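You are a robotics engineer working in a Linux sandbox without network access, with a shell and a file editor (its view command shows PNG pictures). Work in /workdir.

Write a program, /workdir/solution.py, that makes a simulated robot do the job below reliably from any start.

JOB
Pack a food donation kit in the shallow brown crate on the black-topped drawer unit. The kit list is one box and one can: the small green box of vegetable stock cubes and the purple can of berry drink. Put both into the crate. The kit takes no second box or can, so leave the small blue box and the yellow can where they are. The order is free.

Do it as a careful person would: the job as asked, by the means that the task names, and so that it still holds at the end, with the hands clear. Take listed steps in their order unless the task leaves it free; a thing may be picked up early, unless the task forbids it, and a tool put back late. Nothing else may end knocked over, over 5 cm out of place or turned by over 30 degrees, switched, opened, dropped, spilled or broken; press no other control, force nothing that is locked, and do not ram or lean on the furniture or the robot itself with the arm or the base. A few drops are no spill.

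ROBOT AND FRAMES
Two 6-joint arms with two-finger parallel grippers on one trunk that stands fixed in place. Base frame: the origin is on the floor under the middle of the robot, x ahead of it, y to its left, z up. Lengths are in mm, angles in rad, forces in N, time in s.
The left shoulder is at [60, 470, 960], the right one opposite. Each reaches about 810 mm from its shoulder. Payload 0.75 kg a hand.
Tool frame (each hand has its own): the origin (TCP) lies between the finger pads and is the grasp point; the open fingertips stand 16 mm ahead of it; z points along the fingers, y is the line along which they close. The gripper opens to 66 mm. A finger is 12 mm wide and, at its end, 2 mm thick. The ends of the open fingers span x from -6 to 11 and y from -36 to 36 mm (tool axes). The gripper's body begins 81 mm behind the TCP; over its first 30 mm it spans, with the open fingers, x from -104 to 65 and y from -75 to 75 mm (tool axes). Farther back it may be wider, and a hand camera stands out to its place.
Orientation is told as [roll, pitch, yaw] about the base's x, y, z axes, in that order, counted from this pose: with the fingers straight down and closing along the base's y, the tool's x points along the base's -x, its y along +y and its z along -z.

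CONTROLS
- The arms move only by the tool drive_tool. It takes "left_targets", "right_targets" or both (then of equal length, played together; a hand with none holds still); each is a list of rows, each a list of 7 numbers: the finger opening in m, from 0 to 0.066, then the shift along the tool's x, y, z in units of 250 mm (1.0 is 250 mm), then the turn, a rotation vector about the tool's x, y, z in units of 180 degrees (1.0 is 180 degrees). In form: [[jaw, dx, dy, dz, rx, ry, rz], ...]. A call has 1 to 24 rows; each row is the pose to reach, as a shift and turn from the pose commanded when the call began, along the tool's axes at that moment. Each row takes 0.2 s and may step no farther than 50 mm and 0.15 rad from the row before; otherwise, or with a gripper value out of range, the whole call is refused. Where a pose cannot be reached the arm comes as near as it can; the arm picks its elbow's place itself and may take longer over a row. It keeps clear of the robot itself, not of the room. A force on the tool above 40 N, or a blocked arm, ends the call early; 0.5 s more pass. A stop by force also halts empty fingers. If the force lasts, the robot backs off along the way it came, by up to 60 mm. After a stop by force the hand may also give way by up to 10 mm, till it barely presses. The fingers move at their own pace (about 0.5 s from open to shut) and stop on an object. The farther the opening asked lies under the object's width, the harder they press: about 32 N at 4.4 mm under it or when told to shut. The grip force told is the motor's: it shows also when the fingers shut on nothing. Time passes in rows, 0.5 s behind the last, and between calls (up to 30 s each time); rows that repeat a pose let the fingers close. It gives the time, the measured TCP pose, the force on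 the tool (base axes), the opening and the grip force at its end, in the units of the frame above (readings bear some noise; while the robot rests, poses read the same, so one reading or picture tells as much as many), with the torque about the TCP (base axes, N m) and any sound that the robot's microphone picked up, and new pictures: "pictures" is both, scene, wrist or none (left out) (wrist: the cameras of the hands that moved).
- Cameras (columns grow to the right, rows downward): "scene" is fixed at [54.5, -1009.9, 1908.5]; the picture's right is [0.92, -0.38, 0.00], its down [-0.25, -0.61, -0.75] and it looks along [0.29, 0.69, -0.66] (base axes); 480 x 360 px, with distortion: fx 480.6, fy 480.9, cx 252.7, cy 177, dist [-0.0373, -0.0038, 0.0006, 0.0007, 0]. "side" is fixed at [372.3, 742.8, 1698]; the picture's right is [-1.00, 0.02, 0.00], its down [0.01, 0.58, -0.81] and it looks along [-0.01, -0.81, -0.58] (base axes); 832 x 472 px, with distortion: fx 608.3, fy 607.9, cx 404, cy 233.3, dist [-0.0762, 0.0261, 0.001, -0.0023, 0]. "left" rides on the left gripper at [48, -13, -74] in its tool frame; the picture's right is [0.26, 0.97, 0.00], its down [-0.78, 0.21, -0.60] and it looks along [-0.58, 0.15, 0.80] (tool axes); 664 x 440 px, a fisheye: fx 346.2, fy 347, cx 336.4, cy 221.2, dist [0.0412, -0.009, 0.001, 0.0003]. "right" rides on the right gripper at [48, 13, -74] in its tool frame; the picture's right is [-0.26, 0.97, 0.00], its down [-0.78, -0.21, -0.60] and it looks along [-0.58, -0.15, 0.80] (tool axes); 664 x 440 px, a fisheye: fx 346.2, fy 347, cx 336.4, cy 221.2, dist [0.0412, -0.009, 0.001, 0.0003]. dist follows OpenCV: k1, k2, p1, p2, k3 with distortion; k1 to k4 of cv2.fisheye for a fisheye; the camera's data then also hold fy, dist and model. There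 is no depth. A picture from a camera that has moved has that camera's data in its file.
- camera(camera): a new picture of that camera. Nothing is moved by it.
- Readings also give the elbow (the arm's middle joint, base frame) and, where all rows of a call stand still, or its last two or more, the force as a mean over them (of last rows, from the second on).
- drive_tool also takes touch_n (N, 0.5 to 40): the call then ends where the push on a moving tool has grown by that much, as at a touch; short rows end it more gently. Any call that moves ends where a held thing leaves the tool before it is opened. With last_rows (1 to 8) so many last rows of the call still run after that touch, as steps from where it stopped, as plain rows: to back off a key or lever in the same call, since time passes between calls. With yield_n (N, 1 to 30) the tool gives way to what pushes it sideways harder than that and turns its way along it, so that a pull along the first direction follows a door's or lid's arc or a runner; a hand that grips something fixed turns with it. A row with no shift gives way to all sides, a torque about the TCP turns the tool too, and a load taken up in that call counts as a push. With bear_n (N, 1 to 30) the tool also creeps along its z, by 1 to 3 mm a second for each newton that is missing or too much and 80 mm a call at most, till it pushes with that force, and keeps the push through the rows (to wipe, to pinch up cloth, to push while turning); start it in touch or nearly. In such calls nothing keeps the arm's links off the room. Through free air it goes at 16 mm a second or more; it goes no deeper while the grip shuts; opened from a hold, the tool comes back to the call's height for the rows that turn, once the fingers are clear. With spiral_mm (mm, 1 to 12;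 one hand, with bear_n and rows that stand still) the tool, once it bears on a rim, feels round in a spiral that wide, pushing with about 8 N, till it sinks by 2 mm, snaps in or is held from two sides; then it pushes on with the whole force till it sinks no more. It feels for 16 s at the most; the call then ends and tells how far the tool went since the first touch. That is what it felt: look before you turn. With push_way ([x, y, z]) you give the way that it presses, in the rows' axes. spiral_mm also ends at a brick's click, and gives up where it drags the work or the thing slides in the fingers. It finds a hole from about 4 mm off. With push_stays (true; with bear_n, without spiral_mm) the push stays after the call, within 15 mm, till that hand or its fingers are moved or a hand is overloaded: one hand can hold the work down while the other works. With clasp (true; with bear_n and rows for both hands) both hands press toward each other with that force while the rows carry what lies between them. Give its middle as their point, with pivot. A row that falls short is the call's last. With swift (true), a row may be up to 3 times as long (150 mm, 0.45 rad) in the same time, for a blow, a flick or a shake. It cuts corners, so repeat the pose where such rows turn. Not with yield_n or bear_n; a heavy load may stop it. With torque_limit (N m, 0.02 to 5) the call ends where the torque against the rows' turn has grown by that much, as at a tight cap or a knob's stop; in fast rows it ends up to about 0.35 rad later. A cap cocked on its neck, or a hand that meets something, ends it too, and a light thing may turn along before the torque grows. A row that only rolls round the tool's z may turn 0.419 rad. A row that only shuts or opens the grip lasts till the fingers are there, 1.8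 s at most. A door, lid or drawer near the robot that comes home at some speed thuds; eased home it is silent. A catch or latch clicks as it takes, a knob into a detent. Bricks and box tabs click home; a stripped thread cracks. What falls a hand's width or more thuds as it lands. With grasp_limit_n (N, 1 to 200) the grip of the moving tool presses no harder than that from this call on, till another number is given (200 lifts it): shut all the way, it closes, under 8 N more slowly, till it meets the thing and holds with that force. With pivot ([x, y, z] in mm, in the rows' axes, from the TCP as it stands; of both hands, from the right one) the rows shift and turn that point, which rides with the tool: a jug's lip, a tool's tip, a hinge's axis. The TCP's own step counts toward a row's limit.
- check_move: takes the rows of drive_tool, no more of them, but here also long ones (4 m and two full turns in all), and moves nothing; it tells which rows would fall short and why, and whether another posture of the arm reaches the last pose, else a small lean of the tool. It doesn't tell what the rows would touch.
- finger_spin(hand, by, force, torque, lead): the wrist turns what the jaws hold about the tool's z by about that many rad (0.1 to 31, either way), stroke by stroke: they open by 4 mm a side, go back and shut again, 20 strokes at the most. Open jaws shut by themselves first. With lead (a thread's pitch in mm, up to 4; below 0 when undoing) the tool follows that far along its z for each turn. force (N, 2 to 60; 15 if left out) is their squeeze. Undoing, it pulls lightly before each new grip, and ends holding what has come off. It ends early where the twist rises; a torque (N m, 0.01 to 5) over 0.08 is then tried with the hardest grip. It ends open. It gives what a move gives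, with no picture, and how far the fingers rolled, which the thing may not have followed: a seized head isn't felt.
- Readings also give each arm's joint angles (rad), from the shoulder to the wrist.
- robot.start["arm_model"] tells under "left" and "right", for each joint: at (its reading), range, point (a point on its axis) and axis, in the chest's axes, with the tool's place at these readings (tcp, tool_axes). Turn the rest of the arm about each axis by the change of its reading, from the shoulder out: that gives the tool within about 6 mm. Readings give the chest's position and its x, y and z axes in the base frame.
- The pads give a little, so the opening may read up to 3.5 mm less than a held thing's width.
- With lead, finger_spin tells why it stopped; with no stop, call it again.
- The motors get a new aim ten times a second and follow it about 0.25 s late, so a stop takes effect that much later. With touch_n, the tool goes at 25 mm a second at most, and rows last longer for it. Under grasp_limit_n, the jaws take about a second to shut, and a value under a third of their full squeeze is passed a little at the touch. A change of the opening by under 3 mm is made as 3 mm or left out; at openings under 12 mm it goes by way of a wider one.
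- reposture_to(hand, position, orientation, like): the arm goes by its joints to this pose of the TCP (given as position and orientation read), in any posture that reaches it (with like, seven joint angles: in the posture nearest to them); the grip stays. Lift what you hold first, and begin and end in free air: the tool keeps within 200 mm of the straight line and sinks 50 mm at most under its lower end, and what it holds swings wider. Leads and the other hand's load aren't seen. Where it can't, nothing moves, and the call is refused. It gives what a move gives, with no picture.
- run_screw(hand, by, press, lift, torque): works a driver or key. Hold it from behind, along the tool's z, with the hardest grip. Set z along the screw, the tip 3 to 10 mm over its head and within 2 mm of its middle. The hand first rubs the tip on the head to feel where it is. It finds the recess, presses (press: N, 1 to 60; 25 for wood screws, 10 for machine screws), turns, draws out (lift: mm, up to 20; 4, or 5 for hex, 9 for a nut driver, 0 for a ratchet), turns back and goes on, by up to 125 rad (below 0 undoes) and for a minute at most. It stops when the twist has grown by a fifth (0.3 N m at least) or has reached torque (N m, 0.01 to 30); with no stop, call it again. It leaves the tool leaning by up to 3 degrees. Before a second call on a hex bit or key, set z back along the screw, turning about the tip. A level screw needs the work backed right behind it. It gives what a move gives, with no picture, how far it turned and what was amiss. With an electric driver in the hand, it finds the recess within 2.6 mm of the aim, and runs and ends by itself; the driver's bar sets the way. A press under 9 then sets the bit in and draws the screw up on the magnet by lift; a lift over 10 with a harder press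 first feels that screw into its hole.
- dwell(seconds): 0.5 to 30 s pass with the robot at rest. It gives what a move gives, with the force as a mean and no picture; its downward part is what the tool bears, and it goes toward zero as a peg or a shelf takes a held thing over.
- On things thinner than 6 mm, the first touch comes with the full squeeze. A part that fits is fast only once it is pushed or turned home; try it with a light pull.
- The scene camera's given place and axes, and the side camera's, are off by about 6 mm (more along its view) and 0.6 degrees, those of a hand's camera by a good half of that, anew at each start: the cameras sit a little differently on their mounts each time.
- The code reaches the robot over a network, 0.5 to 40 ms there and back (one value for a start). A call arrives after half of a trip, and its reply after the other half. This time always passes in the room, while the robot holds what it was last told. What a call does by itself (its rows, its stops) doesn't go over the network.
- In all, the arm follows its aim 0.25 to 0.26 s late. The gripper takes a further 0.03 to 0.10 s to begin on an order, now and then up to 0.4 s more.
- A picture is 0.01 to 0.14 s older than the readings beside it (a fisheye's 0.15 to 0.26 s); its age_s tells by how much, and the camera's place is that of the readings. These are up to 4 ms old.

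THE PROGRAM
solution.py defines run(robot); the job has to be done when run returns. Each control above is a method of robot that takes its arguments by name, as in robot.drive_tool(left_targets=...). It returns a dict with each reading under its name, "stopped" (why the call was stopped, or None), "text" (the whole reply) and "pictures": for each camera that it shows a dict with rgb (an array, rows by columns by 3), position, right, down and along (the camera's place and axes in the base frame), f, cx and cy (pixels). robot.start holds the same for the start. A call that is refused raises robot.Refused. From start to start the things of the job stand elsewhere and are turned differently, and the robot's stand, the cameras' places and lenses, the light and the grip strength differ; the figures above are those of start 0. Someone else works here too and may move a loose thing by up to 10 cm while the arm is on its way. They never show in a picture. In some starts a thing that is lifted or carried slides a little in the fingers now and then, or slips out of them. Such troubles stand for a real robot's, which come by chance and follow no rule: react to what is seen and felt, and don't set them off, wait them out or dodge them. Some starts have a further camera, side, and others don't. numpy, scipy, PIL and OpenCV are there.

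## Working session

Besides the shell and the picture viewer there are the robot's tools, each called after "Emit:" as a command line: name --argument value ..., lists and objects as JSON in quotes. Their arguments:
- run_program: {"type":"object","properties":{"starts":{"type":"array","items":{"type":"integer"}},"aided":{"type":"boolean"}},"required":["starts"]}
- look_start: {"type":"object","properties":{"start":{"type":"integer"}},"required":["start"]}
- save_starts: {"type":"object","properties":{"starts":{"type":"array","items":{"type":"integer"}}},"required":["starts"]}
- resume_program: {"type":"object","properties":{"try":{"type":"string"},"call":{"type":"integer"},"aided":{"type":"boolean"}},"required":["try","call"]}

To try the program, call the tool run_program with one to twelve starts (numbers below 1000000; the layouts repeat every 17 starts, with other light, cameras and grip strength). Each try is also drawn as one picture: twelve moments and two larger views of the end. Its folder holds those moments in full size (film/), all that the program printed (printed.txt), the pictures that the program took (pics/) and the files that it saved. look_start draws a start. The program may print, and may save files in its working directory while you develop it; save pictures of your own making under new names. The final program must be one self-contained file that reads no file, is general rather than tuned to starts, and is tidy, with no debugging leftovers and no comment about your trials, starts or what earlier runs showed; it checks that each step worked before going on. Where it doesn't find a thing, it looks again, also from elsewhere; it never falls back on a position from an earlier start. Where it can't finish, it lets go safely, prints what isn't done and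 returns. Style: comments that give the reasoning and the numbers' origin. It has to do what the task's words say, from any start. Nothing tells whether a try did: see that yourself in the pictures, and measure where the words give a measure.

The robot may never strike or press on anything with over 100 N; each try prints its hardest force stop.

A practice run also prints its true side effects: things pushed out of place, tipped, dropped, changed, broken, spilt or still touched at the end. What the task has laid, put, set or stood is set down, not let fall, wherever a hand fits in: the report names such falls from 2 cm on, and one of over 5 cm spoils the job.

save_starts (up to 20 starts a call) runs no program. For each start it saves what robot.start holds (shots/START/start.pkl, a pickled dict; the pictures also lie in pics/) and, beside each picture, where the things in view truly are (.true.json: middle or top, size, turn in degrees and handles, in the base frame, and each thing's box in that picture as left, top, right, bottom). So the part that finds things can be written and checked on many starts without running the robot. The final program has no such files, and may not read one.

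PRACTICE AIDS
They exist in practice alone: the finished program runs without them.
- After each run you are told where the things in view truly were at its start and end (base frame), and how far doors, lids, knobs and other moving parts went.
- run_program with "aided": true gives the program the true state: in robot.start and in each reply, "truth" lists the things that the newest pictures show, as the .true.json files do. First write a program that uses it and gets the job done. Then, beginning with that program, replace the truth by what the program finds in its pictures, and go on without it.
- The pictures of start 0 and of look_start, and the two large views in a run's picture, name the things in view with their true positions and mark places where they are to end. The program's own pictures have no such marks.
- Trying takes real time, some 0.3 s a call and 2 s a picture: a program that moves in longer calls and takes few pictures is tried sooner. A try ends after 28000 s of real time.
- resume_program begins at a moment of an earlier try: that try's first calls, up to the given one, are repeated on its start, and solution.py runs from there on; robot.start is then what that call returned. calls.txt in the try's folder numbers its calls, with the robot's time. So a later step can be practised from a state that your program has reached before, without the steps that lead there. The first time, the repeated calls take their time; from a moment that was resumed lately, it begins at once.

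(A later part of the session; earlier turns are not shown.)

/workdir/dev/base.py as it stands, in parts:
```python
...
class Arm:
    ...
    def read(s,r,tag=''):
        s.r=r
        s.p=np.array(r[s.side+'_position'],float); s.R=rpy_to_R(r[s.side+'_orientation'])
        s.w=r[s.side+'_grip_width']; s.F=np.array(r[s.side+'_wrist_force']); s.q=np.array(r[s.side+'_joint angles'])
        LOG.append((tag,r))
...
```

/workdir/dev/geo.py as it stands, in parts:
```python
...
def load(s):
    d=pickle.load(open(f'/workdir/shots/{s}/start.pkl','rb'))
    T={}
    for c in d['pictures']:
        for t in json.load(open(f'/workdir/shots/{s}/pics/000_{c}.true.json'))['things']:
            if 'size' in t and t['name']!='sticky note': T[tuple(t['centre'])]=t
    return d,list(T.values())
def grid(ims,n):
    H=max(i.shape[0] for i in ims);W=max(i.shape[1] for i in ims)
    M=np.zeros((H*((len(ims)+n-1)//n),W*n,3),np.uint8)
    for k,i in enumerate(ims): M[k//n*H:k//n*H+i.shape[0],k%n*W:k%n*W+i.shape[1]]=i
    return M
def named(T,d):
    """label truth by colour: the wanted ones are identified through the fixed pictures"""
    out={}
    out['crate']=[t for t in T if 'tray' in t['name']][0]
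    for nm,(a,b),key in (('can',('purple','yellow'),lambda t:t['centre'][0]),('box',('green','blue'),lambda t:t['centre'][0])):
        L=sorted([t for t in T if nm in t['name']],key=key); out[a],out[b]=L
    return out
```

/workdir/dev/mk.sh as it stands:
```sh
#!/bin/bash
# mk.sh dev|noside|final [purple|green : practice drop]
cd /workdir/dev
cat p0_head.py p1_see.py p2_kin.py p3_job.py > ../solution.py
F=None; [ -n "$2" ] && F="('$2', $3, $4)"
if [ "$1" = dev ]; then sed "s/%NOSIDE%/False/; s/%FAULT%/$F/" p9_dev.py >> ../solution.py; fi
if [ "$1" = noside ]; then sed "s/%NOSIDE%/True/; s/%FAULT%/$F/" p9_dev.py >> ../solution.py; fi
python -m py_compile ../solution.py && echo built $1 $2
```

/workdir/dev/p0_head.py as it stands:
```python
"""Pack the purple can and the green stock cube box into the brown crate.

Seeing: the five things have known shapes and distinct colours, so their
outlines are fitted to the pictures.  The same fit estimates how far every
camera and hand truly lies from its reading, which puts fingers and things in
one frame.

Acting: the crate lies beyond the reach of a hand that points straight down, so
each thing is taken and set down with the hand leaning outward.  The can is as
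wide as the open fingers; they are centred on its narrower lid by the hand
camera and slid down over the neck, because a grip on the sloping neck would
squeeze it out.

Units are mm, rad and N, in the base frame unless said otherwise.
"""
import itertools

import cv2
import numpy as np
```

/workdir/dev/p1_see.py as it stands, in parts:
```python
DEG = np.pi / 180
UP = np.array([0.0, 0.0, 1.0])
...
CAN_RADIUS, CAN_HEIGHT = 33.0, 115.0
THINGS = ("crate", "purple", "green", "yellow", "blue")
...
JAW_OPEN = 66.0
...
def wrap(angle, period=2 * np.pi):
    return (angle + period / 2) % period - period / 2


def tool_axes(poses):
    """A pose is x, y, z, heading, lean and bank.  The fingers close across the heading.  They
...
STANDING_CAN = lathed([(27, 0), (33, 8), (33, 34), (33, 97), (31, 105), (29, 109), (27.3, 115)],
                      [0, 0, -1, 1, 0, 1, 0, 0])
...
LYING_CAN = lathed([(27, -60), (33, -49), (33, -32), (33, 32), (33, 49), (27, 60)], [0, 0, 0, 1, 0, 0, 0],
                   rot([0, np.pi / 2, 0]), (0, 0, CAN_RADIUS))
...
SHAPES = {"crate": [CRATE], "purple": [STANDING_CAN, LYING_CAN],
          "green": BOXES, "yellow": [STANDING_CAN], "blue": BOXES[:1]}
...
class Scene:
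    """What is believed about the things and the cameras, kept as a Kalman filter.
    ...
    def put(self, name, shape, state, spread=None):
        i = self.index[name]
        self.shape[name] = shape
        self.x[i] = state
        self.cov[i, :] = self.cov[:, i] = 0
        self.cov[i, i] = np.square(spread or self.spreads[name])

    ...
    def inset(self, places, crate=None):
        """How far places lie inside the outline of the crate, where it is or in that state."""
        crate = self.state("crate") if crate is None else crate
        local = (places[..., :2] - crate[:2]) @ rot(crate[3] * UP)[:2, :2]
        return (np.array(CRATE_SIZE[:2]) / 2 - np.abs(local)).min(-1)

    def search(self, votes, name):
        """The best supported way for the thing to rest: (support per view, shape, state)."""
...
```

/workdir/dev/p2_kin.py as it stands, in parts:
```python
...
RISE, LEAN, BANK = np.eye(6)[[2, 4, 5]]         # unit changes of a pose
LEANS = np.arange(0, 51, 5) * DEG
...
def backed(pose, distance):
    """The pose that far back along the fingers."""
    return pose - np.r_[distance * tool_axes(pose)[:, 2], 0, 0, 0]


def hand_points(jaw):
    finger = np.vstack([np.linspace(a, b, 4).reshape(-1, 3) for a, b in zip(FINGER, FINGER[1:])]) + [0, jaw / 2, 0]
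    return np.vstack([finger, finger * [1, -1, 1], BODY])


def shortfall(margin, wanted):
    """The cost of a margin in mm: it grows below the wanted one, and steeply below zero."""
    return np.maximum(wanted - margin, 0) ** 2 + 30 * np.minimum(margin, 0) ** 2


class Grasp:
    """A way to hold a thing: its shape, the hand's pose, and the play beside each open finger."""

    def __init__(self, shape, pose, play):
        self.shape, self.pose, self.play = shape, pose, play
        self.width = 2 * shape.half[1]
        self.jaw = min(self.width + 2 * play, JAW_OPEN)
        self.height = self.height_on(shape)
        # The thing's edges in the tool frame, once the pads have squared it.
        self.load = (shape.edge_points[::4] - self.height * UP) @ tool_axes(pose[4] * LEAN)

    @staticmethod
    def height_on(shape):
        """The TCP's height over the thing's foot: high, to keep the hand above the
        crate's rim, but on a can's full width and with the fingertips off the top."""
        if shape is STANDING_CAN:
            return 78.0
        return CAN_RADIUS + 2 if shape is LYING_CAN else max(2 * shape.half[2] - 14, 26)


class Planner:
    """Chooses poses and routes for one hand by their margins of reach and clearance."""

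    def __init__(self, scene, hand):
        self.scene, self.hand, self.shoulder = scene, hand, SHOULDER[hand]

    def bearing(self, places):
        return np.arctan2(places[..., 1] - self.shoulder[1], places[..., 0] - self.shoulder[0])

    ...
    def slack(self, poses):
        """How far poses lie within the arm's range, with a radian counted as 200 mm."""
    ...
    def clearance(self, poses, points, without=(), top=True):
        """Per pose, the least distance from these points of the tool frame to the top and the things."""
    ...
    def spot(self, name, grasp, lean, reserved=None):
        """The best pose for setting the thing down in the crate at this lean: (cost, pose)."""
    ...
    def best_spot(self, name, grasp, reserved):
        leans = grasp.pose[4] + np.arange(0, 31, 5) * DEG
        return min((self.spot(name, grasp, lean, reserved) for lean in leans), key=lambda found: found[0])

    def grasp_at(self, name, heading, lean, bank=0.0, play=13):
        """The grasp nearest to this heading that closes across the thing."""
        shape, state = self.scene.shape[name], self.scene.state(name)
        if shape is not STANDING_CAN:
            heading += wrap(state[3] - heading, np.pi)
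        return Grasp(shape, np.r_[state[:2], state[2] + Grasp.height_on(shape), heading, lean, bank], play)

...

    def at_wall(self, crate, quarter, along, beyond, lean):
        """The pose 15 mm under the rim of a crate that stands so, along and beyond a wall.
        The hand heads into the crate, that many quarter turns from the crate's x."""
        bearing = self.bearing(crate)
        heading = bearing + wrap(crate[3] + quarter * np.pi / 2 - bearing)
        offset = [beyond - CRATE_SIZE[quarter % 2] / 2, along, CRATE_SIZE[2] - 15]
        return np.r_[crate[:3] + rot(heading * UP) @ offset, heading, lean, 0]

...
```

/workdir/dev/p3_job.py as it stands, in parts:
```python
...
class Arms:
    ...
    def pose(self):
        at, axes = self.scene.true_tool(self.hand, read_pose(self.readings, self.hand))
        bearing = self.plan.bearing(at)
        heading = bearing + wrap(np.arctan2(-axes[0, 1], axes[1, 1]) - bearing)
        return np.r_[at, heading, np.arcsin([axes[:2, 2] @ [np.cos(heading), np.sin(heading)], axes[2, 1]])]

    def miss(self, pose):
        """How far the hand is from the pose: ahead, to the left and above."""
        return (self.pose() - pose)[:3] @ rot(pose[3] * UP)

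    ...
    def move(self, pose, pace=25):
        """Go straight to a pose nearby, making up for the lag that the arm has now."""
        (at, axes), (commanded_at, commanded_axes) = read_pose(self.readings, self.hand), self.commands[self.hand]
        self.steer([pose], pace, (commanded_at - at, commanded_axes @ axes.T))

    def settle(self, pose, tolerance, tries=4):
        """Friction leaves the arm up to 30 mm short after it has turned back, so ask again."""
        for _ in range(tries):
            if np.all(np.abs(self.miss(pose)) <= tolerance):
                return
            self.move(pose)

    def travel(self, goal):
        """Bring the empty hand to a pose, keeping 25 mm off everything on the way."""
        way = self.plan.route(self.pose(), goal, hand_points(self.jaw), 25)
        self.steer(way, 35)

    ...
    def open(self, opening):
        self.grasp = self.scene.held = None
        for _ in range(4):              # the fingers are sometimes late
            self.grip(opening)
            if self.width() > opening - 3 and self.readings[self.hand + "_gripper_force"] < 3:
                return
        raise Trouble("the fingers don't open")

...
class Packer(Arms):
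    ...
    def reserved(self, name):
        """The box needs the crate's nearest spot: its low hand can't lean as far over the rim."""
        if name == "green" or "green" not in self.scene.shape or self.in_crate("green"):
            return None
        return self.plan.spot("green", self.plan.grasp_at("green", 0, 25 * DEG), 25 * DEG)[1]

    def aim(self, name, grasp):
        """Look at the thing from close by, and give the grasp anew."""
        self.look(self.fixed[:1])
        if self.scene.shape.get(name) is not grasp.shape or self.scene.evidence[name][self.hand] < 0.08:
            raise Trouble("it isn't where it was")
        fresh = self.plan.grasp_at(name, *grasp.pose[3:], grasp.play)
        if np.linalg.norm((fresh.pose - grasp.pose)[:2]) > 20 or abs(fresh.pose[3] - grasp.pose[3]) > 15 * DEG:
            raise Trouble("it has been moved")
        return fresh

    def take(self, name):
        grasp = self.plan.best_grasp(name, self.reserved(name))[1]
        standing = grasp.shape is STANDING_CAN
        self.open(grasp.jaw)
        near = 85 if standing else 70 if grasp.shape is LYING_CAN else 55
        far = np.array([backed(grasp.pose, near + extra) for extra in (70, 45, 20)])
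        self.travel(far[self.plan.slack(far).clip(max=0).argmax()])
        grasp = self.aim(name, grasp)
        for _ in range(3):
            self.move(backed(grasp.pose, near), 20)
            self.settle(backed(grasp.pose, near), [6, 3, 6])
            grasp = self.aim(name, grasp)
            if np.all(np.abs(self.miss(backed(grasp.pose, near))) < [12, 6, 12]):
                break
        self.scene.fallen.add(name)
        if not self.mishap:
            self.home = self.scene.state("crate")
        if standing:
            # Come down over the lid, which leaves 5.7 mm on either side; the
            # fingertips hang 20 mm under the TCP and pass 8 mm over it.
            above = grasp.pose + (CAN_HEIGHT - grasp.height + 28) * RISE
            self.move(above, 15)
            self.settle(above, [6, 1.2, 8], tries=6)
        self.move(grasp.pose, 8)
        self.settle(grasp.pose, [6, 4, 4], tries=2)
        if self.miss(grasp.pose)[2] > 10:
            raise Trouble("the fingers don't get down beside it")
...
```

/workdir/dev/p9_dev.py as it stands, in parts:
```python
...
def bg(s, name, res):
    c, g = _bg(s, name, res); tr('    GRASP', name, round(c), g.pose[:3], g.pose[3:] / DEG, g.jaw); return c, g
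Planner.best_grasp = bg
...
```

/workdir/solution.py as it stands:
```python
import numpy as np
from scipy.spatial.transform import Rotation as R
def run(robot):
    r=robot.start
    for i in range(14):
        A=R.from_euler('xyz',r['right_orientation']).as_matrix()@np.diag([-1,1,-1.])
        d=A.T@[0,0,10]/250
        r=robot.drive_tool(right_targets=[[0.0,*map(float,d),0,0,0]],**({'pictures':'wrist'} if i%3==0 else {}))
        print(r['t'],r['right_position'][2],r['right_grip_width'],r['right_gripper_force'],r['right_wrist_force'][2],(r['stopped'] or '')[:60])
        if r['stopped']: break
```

Emit:
resume_program --try "017_start5" --call 39

```text
start 5: the program ran to its end; ended at 53 s after 9 calls; force stops 0; side effects: none; picture: runs/018_start5/film.png
truly, at the start (base frame, mm): stock cube box middle [301.0, -79.0, 930.0], turned 159.0 degrees; onion tray middle [574.0, 25.0, 940.0], turned -135.0 degrees; drink can middle [349.0, -221.0, 962.0], turned -58.0 degrees; stock cube box middle [591.0, -320.0, 930.0], turned 143.0 degrees; drink can middle [517.0, -395.0, 962.0], turned 95.0 degrees
truly, at the end (base frame, mm): stock cube box middle [301.0, -79.0, 930.0], turned 159.0 degrees; onion tray middle [590.0, 43.0, 940.0], turned -131.0 degrees; drink can middle [493.0, -150.0, 962.0], turned -57.0 degrees; stock cube box middle [591.0, -320.0, 930.0], turned 143.0 degrees; drink can middle [517.0, -395.0, 962.0], turned 95.0 degrees; top kitchen drawer middle [521.0, -116.0, 784.0], slid to 0.0 (shut 0.0, open 400.0); second kitchen drawer middle [521.0, -116.0, 655.0], slid to 0.0 (shut 0.0, open 400.0); fridge plug middle [889.0, -238.0, 934.0], turned 45.0 degrees; fridge cord middle [930.0, -194.0, 980.0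]
truly, parts that move: top kitchen drawer slides from 0 (shut) to 400 (open) mm: 0 at the start, 0 to 0 on the way, 0 at the end; second kitchen drawer slides from 0 (shut) to 400 (open) mm: 0 at the start, 0 to 0 on the way, 0 at the end
46.8 981.6 64.8 23.2 -4.6 
47.5 981.7 64.8 22.8 -8.9 
48.3 981.6 64.8 23.5 -12.7 
49.0 985.9 64.8 23.8 -14.7 
49.8 996.5 65.3 0.0 -11.4 
50.5 1005.5 64.8 22.7 -14.6 
51.3 1018.5 64.3 21.3 -13.5 
52.0 1033.3 65.1 0.1 -9.6 
53.1 1042.4 0.0 17.0 1.3 stopped in row 1 (right hand): the held thing left the tool;
```

```bash
cd /workdir/runs/018_start5 && ls pics | head -20; cd /workdir/dev; python - <<'E'
import cv2,glob
from geo import grid
fs=sorted(glob.glob('../runs/018_start5/pics/*right*.png')); print(fs)
cv2.imwrite('t.png',grid([cv2.imread(f) for f in fs[-4:]],2))
E
python - <<'E'
import pickle,glob,numpy as np
# all readings with a released motor while holding
for f in sorted(glob.glob('/workdir/runs/0*/log.pkl')):
    if int(f.split('/')[-2][:3])<8: continue
    L=pickle.load(open(f,'rb')); ev=[]; nh=0
    for i,(n,kw,r) in enumerate(L):
        if n!='drive_tool': continue
        h='left' if 'left_targets' in kw else 'right'
        if kw[h+'_targets'][-1][0]==0 and r[h+'_grip_width']>20:
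            nh+=1
            if r[h+'_gripper_force']<5: ev.append((i,r[h+'_grip_width']))
        if r['stopped'] and 'left the tool' in r['stopped']: ev.append((i,'OUT'))
    if ev: print(f.split('/')[-2],nh,ev)
E
```

```text
048_right.json
048_right.png
052_right.json
052_right.png
055_right.json
055_right.png
['../runs/018_start5/pics/048_right.png', '../runs/018_start5/pics/052_right.png', '../runs/018_start5/pics/055_right.png']
008_start7 32 [(21, 'OUT')]
009_start9 32 [(40, 'OUT')]
010_start16 26 [(20, 'OUT')]
011_start16 26 [(20, 'OUT')]
013_start12 22 [(21, 'OUT')]
013_start2 28 [(19, 'OUT'), (41, 'OUT')]
013_start5 31 [(41, 'OUT'), (121, 'OUT')]
016_start11 40 [(20, 65.5), (268, 'OUT')]
016_start24 30 [(80, 'OUT')]
016_start7 18 [(26, 'OUT'), (159, 'OUT')]
016_start9 28 [(19, 'OUT')]
017_start5 29 [(40, 'OUT'), (63, 'OUT'), (86, 'OUT')]
017_start7 29 [(49, 'OUT'), (69, 'OUT')]
```

View /workdir/dev/t.png

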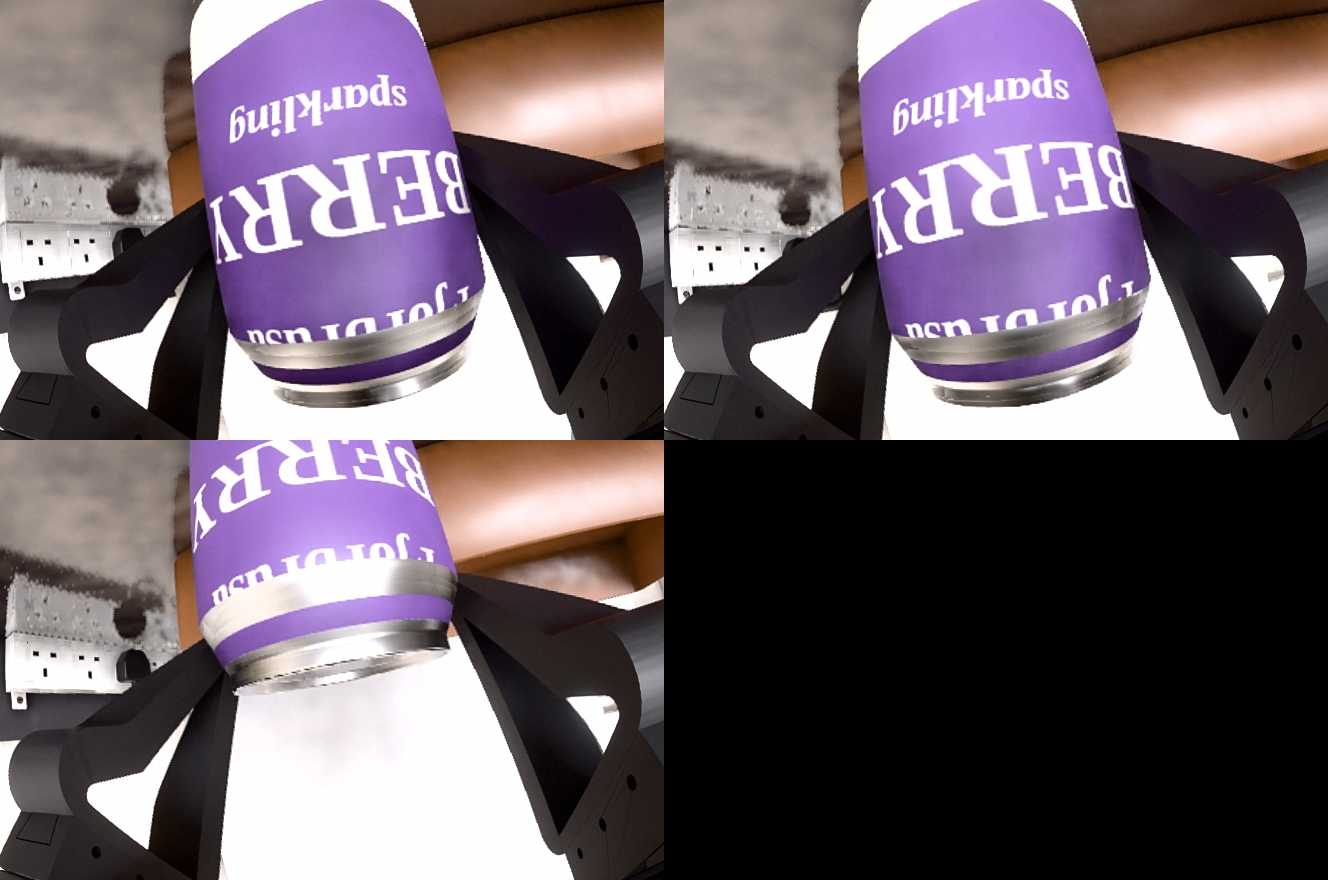

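```bash
cd /workdir/dev && python - <<'E'
import glob,re,numpy as np
P=[];G=[]
for f in sorted(glob.glob('/workdir/runs/0*/trace.txt')):
    run=f.split('/')[-2]
    if int(run[:3])<8: continue
    T=open(f).read().split('\n'); spot=None
    for i,l in enumerate(T):
        if 'take/grip' in l: gz=float(re.search(r'-> \[\s*\S+\s+\S+\s+([\d.]+)',l).group(1))
        if 'SPOT' in l: name=l.split()[1]; sz=float(re.search(r'\[\s*\S+\s+\S+\s+([\d.]+)',l).group(1))
        if 'set_down/open/grip' in l and 'set_down/open' not in T[i-1]:
            z=float(re.search(r'-> \[\s*\S+\s+\S+\s+([\d.]+)',T[i-2]).group(1))
            (P if name=='purple' else G).append((round(z-gz-4),run[1:3]+'_'+run.split('start')[1],sz>975))
print('standing can',sorted([(a,b) if abs(a)>4 else (a,) for a,b,c in P if c]))
print('box',sorted([(a,b) if abs(a)>4 else (a,) for a,b,c in G]))
E
```

```text
standing can [(-47, '17_11'), (-2,), (-1,), (-1,), (0,), (0,), (0,), (0,), (0,), (0,), (1,), (1,), (1,), (1,), (1,), (1,), (1,), (1,), (2,), (2,), (2,), (3,), (3,), (5, '10_20'), (5, '17_5'), (6, '13_2'), (8, '08_5'), (17, '10_24'), (39, '13_12')]
box [(-12, '08_7'), (-11, '16_7'), (-6, '08_2'), (-6, '09_13'), (-4,), (-4,), (-2,), (-2,), (-2,), (-2,), (-2,), (-2,), (-1,), (-1,), (-1,), (-1,), (0,), (0,), (0,), (0,), (1,), (1,), (1,), (1,), (1,), (1,), (1,), (1,), (1,), (2,), (2,), (2,), (2,), (2,), (2,), (2,), (2,), (3,), (3,), (3,), (3,), (3,), (4,), (4,), (4,), (4,), (5, '15_7'), (8, '11_2'), (8, '17_5'), (9, '10_20'), (12, '09_9'), (12, '16_11'), (17, '13_8'), (22, '17_11')]
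```

```bash
cd /workdir/dev && cp p2_kin.py p2_kin.v5 && cp p3_job.py p3_job.v5 && python - <<'E'
def sub(f,a,b,n=1):
    s=open(f).read(); assert s.count(a)==n,(f,a,s.count(a)); open(f,'w').write(s.replace(a,b))
def between(f,a,b,new):
    s=open(f).read(); i=s.index(a); j=s.index(b,i) if b else len(s); open(f,'w').write(s[:i]+new+s[j:])
f='p2_kin.py'
between(f,'class Grasp','class Planner','''class Grasp:
    """A way to hold a thing that rests so: the hand's heading, lean and bank, the
    TCP's height over the thing's foot, and the play beside each open finger."""

    def __init__(self, shape, state, angles, height, play):
        heading, lean, bank = angles
        if shape is not STANDING_CAN:   # the nearest heading that closes across the thing
            heading += wrap(state[3] - heading, np.pi)
        self.shape, self.height, self.play = shape, height, play
        self.pose = np.r_[state[:3] + height * UP, heading, lean, bank]
        self.width = 2 * shape.half[1]
        self.jaw = min(self.width + 2 * play, JAW_OPEN)
        # The thing's edges in the tool frame, once the pads have squared it.
        self.load = (shape.edge_points[::4] - height * UP) @ tool_axes(lean * LEAN)

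    def ready(self, back=0):
        """The pose from which the hand aims, with the fingertips about 25 mm off the thing."""
        if self.shape is STANDING_CAN:
            return backed(self.pose + (CAN_HEIGHT - 37 - self.height) * RISE, 85 + back)
        return backed(self.pose, (75 if self.shape is LYING_CAN else 55) + back)


''')
between(f,'    def grasp_at','    def at_wall','''    def grasps(self, name, lean):
        """The grasps to choose from at this lean, grouped by their height."""
        shape, state = self.scene.shape[name], self.scene.state(name)
        # A low grip leaves a thing room to slide in the fingers; a high one keeps the hand over the
        # crate's rim.  A thing that lies across the arm may need a bank, as far as the lower
        # fingertip stays off the top.  The aim is good to 3 mm, so 7 mm of play will do in a tight place.
        if shape is STANDING_CAN:
            turns, plays, banks = (0, -20, 20, -45, 45), [0], {58: [0], 68: [0], 78: [0]}
        elif shape is LYING_CAN:
            turns, plays, banks = (-90, 90), [0], {28: [0], 35: (0, -12, 12, -24, 24)}
        else:
            turns, plays, banks = (-90, 90), (13, 7), {max(2 * shape.half[2] - 14, 26): (0, -12, 12)}
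        return [[Grasp(shape, state, (self.bearing(state) + turn * DEG, lean, bank * DEG), height, play)
                 for turn, bank, play in itertools.product(turns, banks[height], plays)] for height in banks]

    def best_grasp(self, name, reserved):
        """The grasp with the best margins, both here and in the crate."""
        bearing = self.bearing(self.scene.state(name))
        # A standing can is best seen from a leaning hand.
        leans, liked = (LEANS[3:], 35 * DEG) if self.scene.shape[name] is STANDING_CAN else (LEANS[:-2], 15 * DEG)
        best = (np.inf, None)
        for group in (group for lean in leans for group in self.grasps(name, lean)):
            there = self.best_spot(name, group[0], reserved)[0]
            for grasp in group:
                way = np.vstack([np.linspace(grasp.pose, grasp.ready(15), 5), grasp.pose + 30 * RISE])
                gap = self.clearance(way, hand_points(grasp.jaw), [name], top=False).min()
                turn, lean, bank = grasp.pose[3:] - [bearing, liked, 0]
                cost = (there + shortfall(gap, 22) + shortfall(self.slack(way).min(), 10)
                        + 8 * turn ** 2 + 100 * lean ** 2 + 1500 * bank ** 2 + 6 * grasp.height - 5 * grasp.play)
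                if cost < best[0]:
                    best = (cost, grasp)
        return best

''')
f='p3_job.py'
sub(f,'''self.plan.grasp_at("green", 0, 25 * DEG)''','''self.plan.grasps("green", 25 * DEG)[0][0]''')
sub(f,'''        fresh = self.plan.grasp_at(name, *grasp.pose[3:], grasp.play)
''','''        fresh = Grasp(grasp.shape, self.scene.state(name), grasp.pose[3:], grasp.height, grasp.play)
''')
between(f,'        standing = grasp.shape is STANDING_CAN','        self.scene.fallen.add','''        self.open(grasp.jaw)
        far = np.array([grasp.ready(back) for back in (70, 45, 20)])
        self.travel(far[self.plan.slack(far).clip(max=0).argmax()])
        grasp = self.aim(name, grasp)
        for _ in range(3):
            self.move(grasp.ready(), 20)
            self.settle(grasp.ready(), [6, 3, 6])
            grasp = self.aim(name, grasp)
            if np.all(np.abs(self.miss(grasp.ready())) < [12, 6, 12]):
                break
''')
sub(f,'        if standing:\n','        if grasp.shape is STANDING_CAN:\n')
sub('p9_dev.py',"g.pose[3:] / DEG, g.jaw)","g.pose[3:] / DEG, g.jaw, g.height)")
E
./mk.sh dev; cat > pl3.py <<'E'
from t1 import *
for s in eval(sys.argv[1]):
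    d,T=load(s); N=named(T,d); S=Scene(); h='left' if s%17==7 else 'right'
    for n in THINGS:
        t=np.radians(N[n].get('yaw',0)); c=N[n]['centre']
        if n=='crate': b=np.arctan2(c[1],c[0]); t=b+wrap(t-b,np.pi)
        S.put(n,SHAPES[n][0],[*c[:2],905,t])
    P=Planner(S,h); res=P.spot('green',P.grasps('green',25*DEG)[0][0],25*DEG)[1]; out=f'{s:2d} r={np.linalg.norm(S.state("crate")[:2]-P.shoulder[:2]):.0f}'
    for n in ('purple','green'):
        t0=time.time(); c,g=P.best_grasp(n,res); c2,p=P.best_spot(n,g,res); res=None; hp=hand_points(g.jaw)
        out+=f" | {n[0]} h={g.height:.0f} lean {g.pose[4]/DEG:.0f}/{p[4]/DEG:.0f} bank {g.pose[5]/DEG:.0f} cost {c-6*g.height:.0f} gap {P.clearance(g.pose,hp,[n],False):.0f}/{P.clearance(p,hp,[n],False):.0f} sl {P.slack(p):.0f} in {S.inset(p):.0f} {time.time()-t0:.1f}s"
        S.put(n,SHAPES[n][0],[*p[:2],912,p[3]])
    print(out)
E
python pl3.py "range(17)"
```

```text
built dev
 0 r=680 | p h=58 lean 30/30 bank 0 cost -3 gap 30/21 sl 19 in 77 2.4s | g h=36 lean 20/20 bank 0 cost -59 gap 59/17 sl 18 in 88 0.5s
 1 r=601 | p h=58 lean 35/35 bank 0 cost -4 gap 67/50 sl 46 in 95 2.3s | g h=36 lean 15/15 bank 0 cost -63 gap 28/25 sl 36 in 95 0.5s
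 2 r=719 | p h=68 lean 40/40 bank 0 cost 17 gap 23/16 sl 14 in 71 2.0s | g h=36 lean 25/25 bank 0 cost -15 gap 52/11 sl 22 in 71 0.4s
 3 r=734 | p h=58 lean 45/45 bank 0 cost 47 gap 98/11 sl 20 in 71 2.2s | g h=36 lean 35/40 bank 0 cost 91 gap 72/8 sl 20 in 71 0.5s
 4 r=701 | p h=58 lean 35/35 bank 0 cost -4 gap 54/18 sl 17 in 77 2.0s | g h=36 lean 25/25 bank 0 cost -61 gap 128/17 sl 15 in 71 0.4s
 5 r=714 | p h=58 lean 40/40 bank 0 cost 12 gap 80/15 sl 18 in 77 2.2s | g h=36 lean 30/35 bank 0 cost 14 gap 92/13 sl 25 in 71 0.5s
 6 r=634 | p h=58 lean 35/35 bank 0 cost -4 gap 74/24 sl 24 in 125 2.1s | g h=36 lean 35/35 bank 0 cost -40 gap 18/26 sl 41 in 101 0.4s
 7 r=391 | p h=58 lean 35/35 bank 0 cost -4 gap 29/23 sl 66 in 95 2.2s | g h=36 lean 15/15 bank 0 cost -69 gap 33/24 sl 150 in 119 0.5s
 8 r=738 | p h=68 lean 45/45 bank 0 cost 7 gap 21/16 sl 15 in 71 2.1s | g h=36 lean 30/35 bank 0 cost 93 gap 84/8 sl 19 in 71 0.4s
 9 r=638 | p h=58 lean 35/35 bank 0 cost -4 gap 25/24 sl 20 in 125 2.5s | g h=36 lean 5/5 bank 0 cost -32 gap 18/27 sl 14 in 71 0.5s
10 r=674 | p h=58 lean 40/40 bank 0 cost -4 gap 78/18 sl 18 in 125 2.1s | g h=36 lean 20/20 bank 0 cost -67 gap 44/18 sl 19 in 77 0.4s
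11 r=737 | p h=58 lean 40/40 bank 0 cost 54 gap 63/12 sl 15 in 65 2.3s | g h=36 lean 30/35 bank 0 cost 59 gap 18/12 sl 12 in 71 0.5s
12 r=737 | p h=58 lean 45/45 bank 0 cost 54 gap 120/11 sl 19 in 71 2.2s | g h=36 lean 35/40 bank 0 cost 86 gap 70/8 sl 21 in 71 0.4s
13 r=706 | p h=58 lean 35/35 bank 0 cost 21 gap 113/15 sl 17 in 71 2.4s | g h=36 lean 20/20 bank 0 cost -17 gap 25/18 sl 11 in 71 0.5s
14 r=693 | p h=58 lean 35/35 bank 0 cost -3 gap 27/18 sl 18 in 77 2.2s | g h=36 lean 25/25 bank 0 cost -53 gap 130/17 sl 13 in 71 0.4s
15 r=730 | p h=58 lean 40/40 bank 0 cost 16 gap 111/15 sl 16 in 71 2.2s | g h=36 lean 35/35 bank 0 cost 4 gap 37/11 sl 18 in 71 0.5s
16 r=704 | p h=58 lean 35/35 bank 0 cost -1 gap 34/16 sl 17 in 71 2.1s | g h=36 lean 25/25 bank 0 cost -43 gap 52/16 sl 18 in 71 0.4s
```

```bash
cd /workdir/dev && sed -i 's/+ 6 \* grasp.height/+ 4 * grasp.height/' p2_kin.py && ./mk.sh dev
```

```text
built dev
```

Emit:
run_program --starts '[26,27,28,29,30,31,32,33,34,35,36,37]'

```text
start 26: the program ran to its end; ended at 92 s after 85 calls; force stops 0; side effects: none; picture: runs/019_start26/film.png
truly, at the start (base frame, mm): stock cube box middle [461.0, -273.0, 930.0], turned -45.0 degrees; onion tray middle [606.0, -141.0, 940.0], turned 47.0 degrees; drink can middle [371.0, -231.0, 962.0], turned -2.0 degrees; stock cube box middle [708.0, -385.0, 930.0], turned 58.0 degrees; drink can middle [606.0, -496.0, 962.0], turned 34.0 degrees
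truly, at the end (base frame, mm): stock cube box middle [513.0, -101.0, 934.0], turned 39.0 degrees; onion tray middle [606.0, -141.0, 940.0], turned 47.0 degrees; drink can middle [673.0, -188.0, 966.0], turned -16.0 degrees; stock cube box middle [708.0, -385.0, 930.0], turned 58.0 degrees; drink can middle [606.0, -496.0, 962.0], turned 34.0 degrees
truly, parts that move: top kitchen drawer slides from 0 (shut) to 400 (open) mm: 0 at the start, 0 to 0 on the way, 0 at the end; second kitchen drawer slides from 0 (shut) to 400 (open) mm: 0 at the start, 0 to 0 on the way, 0 at the end; third kitchen drawer slides from 0 (shut) to 400 (open) mm: 0 at the start, 0 to 0 on the way, 0 at the end
Done: the purple can is in the crate.
Done: the green box is in the crate.

start 27: the program ran to its end; ended at 105 s after 105 calls; force stops 0; side effects: none; picture: runs/019_start27/film.png
truly, at the start (base frame, mm): stock cube box middle [349.0, -136.0, 930.0], turned 67.0 degrees; onion tray middle [607.0, -76.0, 940.0], turned -131.0 degrees; drink can middle [280.0, -249.0, 962.0], turned -45.0 degrees; stock cube box middle [436.0, -249.0, 930.0], turned 103.0 degrees; drink can middle [513.0, -346.0, 962.0], turned 174.0 degrees
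truly, at the end (base frame, mm): stock cube box middle [491.0, -41.0, 934.0], turned 45.0 degrees; onion tray middle [607.0, -76.0, 940.0], turned -131.0 degrees; drink can middle [606.0, -133.0, 966.0], turned -28.0 degrees; stock cube box middle [436.0, -249.0, 930.0], turned 103.0 degrees; drink can middle [513.0, -346.0, 962.0], turned 174.0 degrees
truly, parts that move: top kitchen drawer slides from 0 (shut) to 400 (open) mm: 0 at the start, 0 to 0 on the way, 0 at the end; second kitchen drawer slides from 0 (shut) to 400 (open) mm: 0 at the start, 0 to 0 on the way, 0 at the end; third kitchen drawer slides from 0 (shut) to 400 (open) mm: 0 at the start, 0 to 0 on the way, 0 at the end
the purple can: it has been moved
Done: the purple can is in the crate.
Done: the green box is in the crate.

start 28: the program ran to its end; ended at 154 s after 133 calls; force stops 0; side effects: none; picture: runs/019_start28/film.png
truly, at the start (base frame, mm): stock cube box middle [477.0, -126.0, 930.0], turned -63.0 degrees; onion tray middle [646.0, -23.0, 940.0], turned -133.0 degrees; drink can middle [354.0, -194.0, 962.0], turned -79.0 degrees; stock cube box middle [544.0, -192.0, 930.0], turned -118.0 degrees; drink can middle [473.0, -306.0, 962.0], turned -168.0 degrees
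truly, at the end (base frame, mm): stock cube box middle [530.0, 12.0, 934.0], turned -134.0 degrees; onion tray middle [646.0, -23.0, 940.0], turned -133.0 degrees; drink can middle [618.0, -75.0, 966.0], turned -82.0 degrees; stock cube box middle [544.0, -192.0, 930.0], turned -118.0 degrees; drink can middle [473.0, -306.0, 962.0], turned -168.0 degrees
truly, parts that move: top kitchen drawer slides from 0 (shut) to 400 (open) mm: 0 at the start, 0 to 0 on the way, 0 at the end; second kitchen drawer slides from 0 (shut) to 400 (open) mm: 0 at the start, 0 to 0 on the way, 0 at the end; third kitchen drawer slides from 0 (shut) to 400 (open) mm: 0 at the start, 0 to 0 on the way, 0 at the end
the green box: it slipped out of the fingers
the green box: it slipped out of the fingers
Done: the purple can is in the crate.
Done: the green box is in the crate.

start 29: the program ran to its end; ended at 121 s after 108 calls; force stops 0; side effects: none; picture: runs/019_start29/film.png
truly, at the start (base frame, mm): stock cube box middle [404.0, -75.0, 930.0], turned -135.0 degrees; onion tray middle [612.0, 18.0, 940.0], turned -133.0 degrees; drink can middle [258.0, -166.0, 962.0], turned 41.0 degrees; stock cube box middle [530.0, -198.0, 930.0], turned 43.0 degrees; drink can middle [423.0, -293.0, 962.0], turned -166.0 degrees
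truly, at the end (base frame, mm): stock cube box middle [535.0, 24.0, 934.0], turned -133.0 degrees; onion tray middle [612.0, 18.0, 940.0], turned -133.0 degrees; drink can middle [606.0, -79.0, 966.0], turned 47.0 degrees; stock cube box middle [530.0, -198.0, 930.0], turned 43.0 degrees; drink can middle [423.0, -293.0, 962.0], turned -166.0 degrees
truly, parts that move: top kitchen drawer slides from 0 (shut) to 400 (open) mm: 0 at the start, 0 to 0 on the way, 0 at the end; second kitchen drawer slides from 0 (shut) to 400 (open) mm: 0 at the start, 0 to 0 on the way, 0 at the end; third kitchen drawer slides from 0 (shut) to 400 (open) mm: 0 at the start, 0 to 0 on the way, 0 at the end; fridge door turns from 0 (shut) to 100 (open) degrees: 0 at the start, 0 to 0 on the way, 0 at the end
the purple can: the fingers shut to 62 mm
Done: the purple can is in the crate.
Done: the green box is in the crate.

start 30: the program ran to its end; ended at 101 s after 90 calls; force stops 0; side effects: none; picture: runs/019_start30/film.png
truly, at the start (base frame, mm): stock cube box middle [389.0, -86.0, 930.0], turned 131.0 degrees; onion tray middle [671.0, -117.0, 940.0], turned -129.0 degrees; drink can middle [291.0, -236.0, 962.0], turned 39.0 degrees; stock cube box middle [622.0, -389.0, 930.0], turned 59.0 degrees; drink can middle [450.0, -386.0, 962.0], turned 23.0 degrees
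truly, at the end (base frame, mm): stock cube box middle [553.0, -89.0, 934.0], turned -142.0 degrees; onion tray middle [671.0, -117.0, 940.0], turned -129.0 degrees; drink can middle [668.0, -179.0, 966.0], turned 16.0 degrees; stock cube box middle [622.0, -389.0, 930.0], turned 59.0 degrees; drink can middle [450.0, -386.0, 962.0], turned 23.0 degrees
truly, parts that move: top kitchen drawer slides from 0 (shut) to 400 (open) mm: 0 at the start, 0 to 0 on the way, 0 at the end; second kitchen drawer slides from 0 (shut) to 400 (open) mm: 0 at the start, 0 to 0 on the way, 0 at the end; third kitchen drawer slides from 0 (shut) to 400 (open) mm: 0 at the start, 0 to 0 on the way, 0 at the end
Done: the purple can is in the crate.
Done: the green box is in the crate.

start 31: the program ran to its end; ended at 93 s after 89 calls; force stops 0; side effects: none; picture: runs/019_start31/film.png
truly, at the start (base frame, mm): stock cube box middle [294.0, -134.0, 930.0], turned 68.0 degrees; onion tray middle [596.0, -30.0, 940.0], turned 44.0 degrees; drink can middle [354.0, -202.0, 962.0], turned 33.0 degrees; stock cube box middle [571.0, -398.0, 930.0], turned 1.0 degrees; drink can middle [437.0, -373.0, 962.0], turned 40.0 degrees
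truly, at the end (base frame, mm): stock cube box middle [524.0, -36.0, 934.0], turned 43.0 degrees; onion tray middle [596.0, -30.0, 940.0], turned 44.0 degrees; drink can middle [629.0, -129.0, 966.0], turned 42.0 degrees; stock cube box middle [571.0, -398.0, 930.0], turned 1.0 degrees; drink can middle [437.0, -373.0, 962.0], turned 40.0 degrees
truly, parts that move: top kitchen drawer slides from 0 (shut) to 400 (open) mm: 0 at the start, 0 to 0 on the way, 0 at the end; second kitchen drawer slides from 0 (shut) to 400 (open) mm: 0 at the start, 0 to 0 on the way, 0 at the end; third kitchen drawer slides from 0 (shut) to 400 (open) mm: 0 at the start, 0 to 0 on the way, 0 at the end
Done: the purple can is in the crate.
Done: the green box is in the crate.

start 32: the program ran to its end; ended at 87 s after 86 calls; force stops 0; side effects: none; picture: runs/019_start32/film.png
truly, at the start (base frame, mm): stock cube box middle [460.0, -123.0, 930.0], turned -1.0 degrees; onion tray middle [660.0, -54.0, 940.0], turned 44.0 degrees; drink can middle [406.0, -283.0, 962.0], turned -150.0 degrees; stock cube box middle [621.0, -271.0, 930.0], turned 166.0 degrees; drink can middle [615.0, -454.0, 962.0], turned -123.0 degrees
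truly, at the end (base frame, mm): stock cube box middle [547.0, -13.0, 934.0], turned 43.0 degrees; onion tray middle [660.0, -54.0, 940.0], turned 44.0 degrees; drink can middle [626.0, -99.0, 966.0], turned -130.0 degrees; stock cube box middle [621.0, -271.0, 930.0], turned 166.0 degrees; drink can middle [615.0, -454.0, 962.0], turned -123.0 degrees
truly, parts that move: top kitchen drawer slides from 0 (shut) to 400 (open) mm: 0 at the start, 0 to 0 on the way, 0 at the end; second kitchen drawer slides from 0 (shut) to 400 (open) mm: 0 at the start, 0 to 0 on the way, 0 at the end; third kitchen drawer slides from 0 (shut) to 400 (open) mm: 0 at the start, 0 to 0 on the way, 0 at the end
Done: the purple can is in the crate.
Done: the green box is in the crate.

start 33: the program ran to its end; ended at 97 s after 90 calls; force stops 0; side effects: none; picture: runs/019_start33/film.png
truly, at the start (base frame, mm): stock cube box middle [441.0, -235.0, 930.0], turned -56.0 degrees; onion tray middle [630.0, -56.0, 940.0], turned 50.0 degrees; drink can middle [344.0, -183.0, 962.0], turned 54.0 degrees; stock cube box middle [576.0, -305.0, 930.0], turned 137.0 degrees; drink can middle [568.0, -453.0, 962.0], turned 101.0 degrees
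truly, at the end (base frame, mm): stock cube box middle [514.0, -31.0, 934.0], turned 45.0 degrees; onion tray middle [630.0, -56.0, 940.0], turned 50.0 degrees; drink can middle [603.0, -112.0, 966.0], turned 39.0 degrees; stock cube box middle [576.0, -305.0, 930.0], turned 137.0 degrees; drink can middle [568.0, -453.0, 962.0], turned 101.0 degrees
truly, parts that move: top kitchen drawer slides from 0 (shut) to 400 (open) mm: 0 at the start, 0 to 0 on the way, 0 at the end; second kitchen drawer slides from 0 (shut) to 400 (open) mm: 0 at the start, 0 to 0 on the way, 0 at the end; third kitchen drawer slides from 0 (shut) to 400 (open) mm: 0 at the start, 0 to 0 on the way, 0 at the end
Done: the purple can is in the crate.
Done: the green box is in the crate.

start 34: the program ran to its end; ended at 126 s after 110 calls; force stops 0; side effects: none; picture: runs/019_start34/film.png
truly, at the start (base frame, mm): stock cube box middle [369.0, -260.0, 930.0], turned -84.0 degrees; onion tray middle [629.0, -97.0, 940.0], turned 54.0 degrees; drink can middle [295.0, -186.0, 962.0], turned -146.0 degrees; stock cube box middle [500.0, -310.0, 930.0], turned -110.0 degrees; drink can middle [475.0, -423.0, 962.0], turned -143.0 degrees
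truly, at the end (base frame, mm): stock cube box middle [525.0, -76.0, 934.0], turned -140.0 degrees; onion tray middle [629.0, -97.0, 940.0], turned 54.0 degrees; drink can middle [644.0, -77.0, 966.0], turned -141.0 degrees; stock cube box middle [500.0, -310.0, 930.0], turned -110.0 degrees; drink can middle [475.0, -423.0, 962.0], turned -143.0 degrees
truly, parts that move: top kitchen drawer slides from 0 (shut) to 400 (open) mm: 0 at the start, 0 to 0 on the way, 0 at the end; second kitchen drawer slides from 0 (shut) to 400 (open) mm: 0 at the start, 0 to 0 on the way, 0 at the end; third kitchen drawer slides from 0 (shut) to 400 (open) mm: 0 at the start, 0 to 0 on the way, 0 at the end
the green box: it slipped out of the fingers
Done: the purple can is in the crate.
Done: the green box is in the crate.

start 35: the program ran to its end; ended at 89 s after 86 calls; force stops 0; side effects: none; picture: runs/019_start35/film.png
truly, at the start (base frame, mm): stock cube box middle [326.0, -168.0, 930.0], turned 100.0 degrees; onion tray middle [532.0, -98.0, 940.0], turned -138.0 degrees; drink can middle [223.0, -229.0, 962.0], turned 7.0 degrees; stock cube box middle [397.0, -310.0, 930.0], turned -82.0 degrees; drink can middle [462.0, -418.0, 962.0], turned -66.0 degrees
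truly, at the end (base frame, mm): stock cube box middle [537.0, -134.0, 934.0], turned 35.0 degrees; onion tray middle [532.0, -97.0, 940.0], turned -138.0 degrees; drink can middle [466.0, -5.0, 966.0], turned 3.0 degrees; stock cube box middle [397.0, -310.0, 930.0], turned -82.0 degrees; drink can middle [462.0, -418.0, 962.0], turned -66.0 degrees
truly, parts that move: top kitchen drawer slides from 0 (shut) to 400 (open) mm: 0 at the start, 0 to 0 on the way, 0 at the end; second kitchen drawer slides from 0 (shut) to 400 (open) mm: 0 at the start, 0 to 0 on the way, 0 at the end; third kitchen drawer slides from 0 (shut) to 400 (open) mm: 0 at the start, 0 to 0 on the way, 0 at the end
Done: the purple can is in the crate.
Done: the green box is in the crate.

start 36: the program ran to its end; ended at 88 s after 89 calls; force stops 0; side effects: none; picture: runs/019_start36/film.png
truly, at the start (base frame, mm): stock cube box middle [486.0, -205.0, 930.0], turned -139.0 degrees; onion tray middle [674.0, -95.0, 940.0], turned 57.0 degrees; drink can middle [405.0, -179.0, 962.0], turned 48.0 degrees; stock cube box middle [576.0, -386.0, 930.0], turned 164.0 degrees; drink can middle [515.0, -461.0, 962.0], turned 138.0 degrees
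truly, at the end (base frame, mm): stock cube box middle [552.0, -77.0, 934.0], turned -142.0 degrees; onion tray middle [674.0, -95.0, 940.0], turned 56.0 degrees; drink can middle [656.0, -152.0, 966.0], turned 37.0 degrees; stock cube box middle [576.0, -386.0, 930.0], turned 164.0 degrees; drink can middle [515.0, -461.0, 962.0], turned 138.0 degrees
truly, parts that move: top kitchen drawer slides from 0 (shut) to 400 (open) mm: 0 at the start, 0 to 0 on the way, 0 at the end; second kitchen drawer slides from 0 (shut) to 400 (open) mm: 0 at the start, 0 to 0 on the way, 0 at the end; third kitchen drawer slides from 0 (shut) to 400 (open) mm: 0 at the start, 0 to 0 on the way, 0 at the end
Done: the purple can is in the crate.
Done: the green box is in the crate.

start 37: the program ran to its end; ended at 109 s after 103 calls; force stops 0; side effects: none; picture: runs/019_start37/film.png
truly, at the start (base frame, mm): stock cube box middle [354.0, -54.0, 930.0], turned -76.0 degrees; onion tray middle [631.0, -8.0, 940.0], turned 40.0 degrees; drink can middle [264.0, -156.0, 962.0], turned -6.0 degrees; stock cube box middle [579.0, -234.0, 930.0], turned -165.0 degrees; drink can middle [555.0, -379.0, 962.0], turned -166.0 degrees
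truly, at the end (base frame, mm): stock cube box middle [591.0, -43.0, 934.0], turned -142.0 degrees; onion tray middle [631.0, -8.0, 940.0], turned 40.0 degrees; drink can middle [528.0, 40.0, 966.0], turned 18.0 degrees; stock cube box middle [579.0, -234.0, 930.0], turned -165.0 degrees; drink can middle [555.0, -379.0, 962.0], turned -166.0 degrees
truly, parts that move: top kitchen drawer slides from 0 (shut) to 400 (open) mm: 0 at the start, 0 to 0 on the way, 0 at the end; second kitchen drawer slides from 0 (shut) to 400 (open) mm: 0 at the start, 0 to 0 on the way, 0 at the end; fridge door turns from 0 (shut) to 100 (open) degrees: 0 at the start, 0 to 0 on the way, 0 at the end; third kitchen drawer slides from 0 (shut) to 400 (open) mm: 0 at the start, 0 to 0 on the way, 0 at the end
the purple can: it has been moved
Done: the purple can is in the crate.
Done: the green box is in the crate.
```

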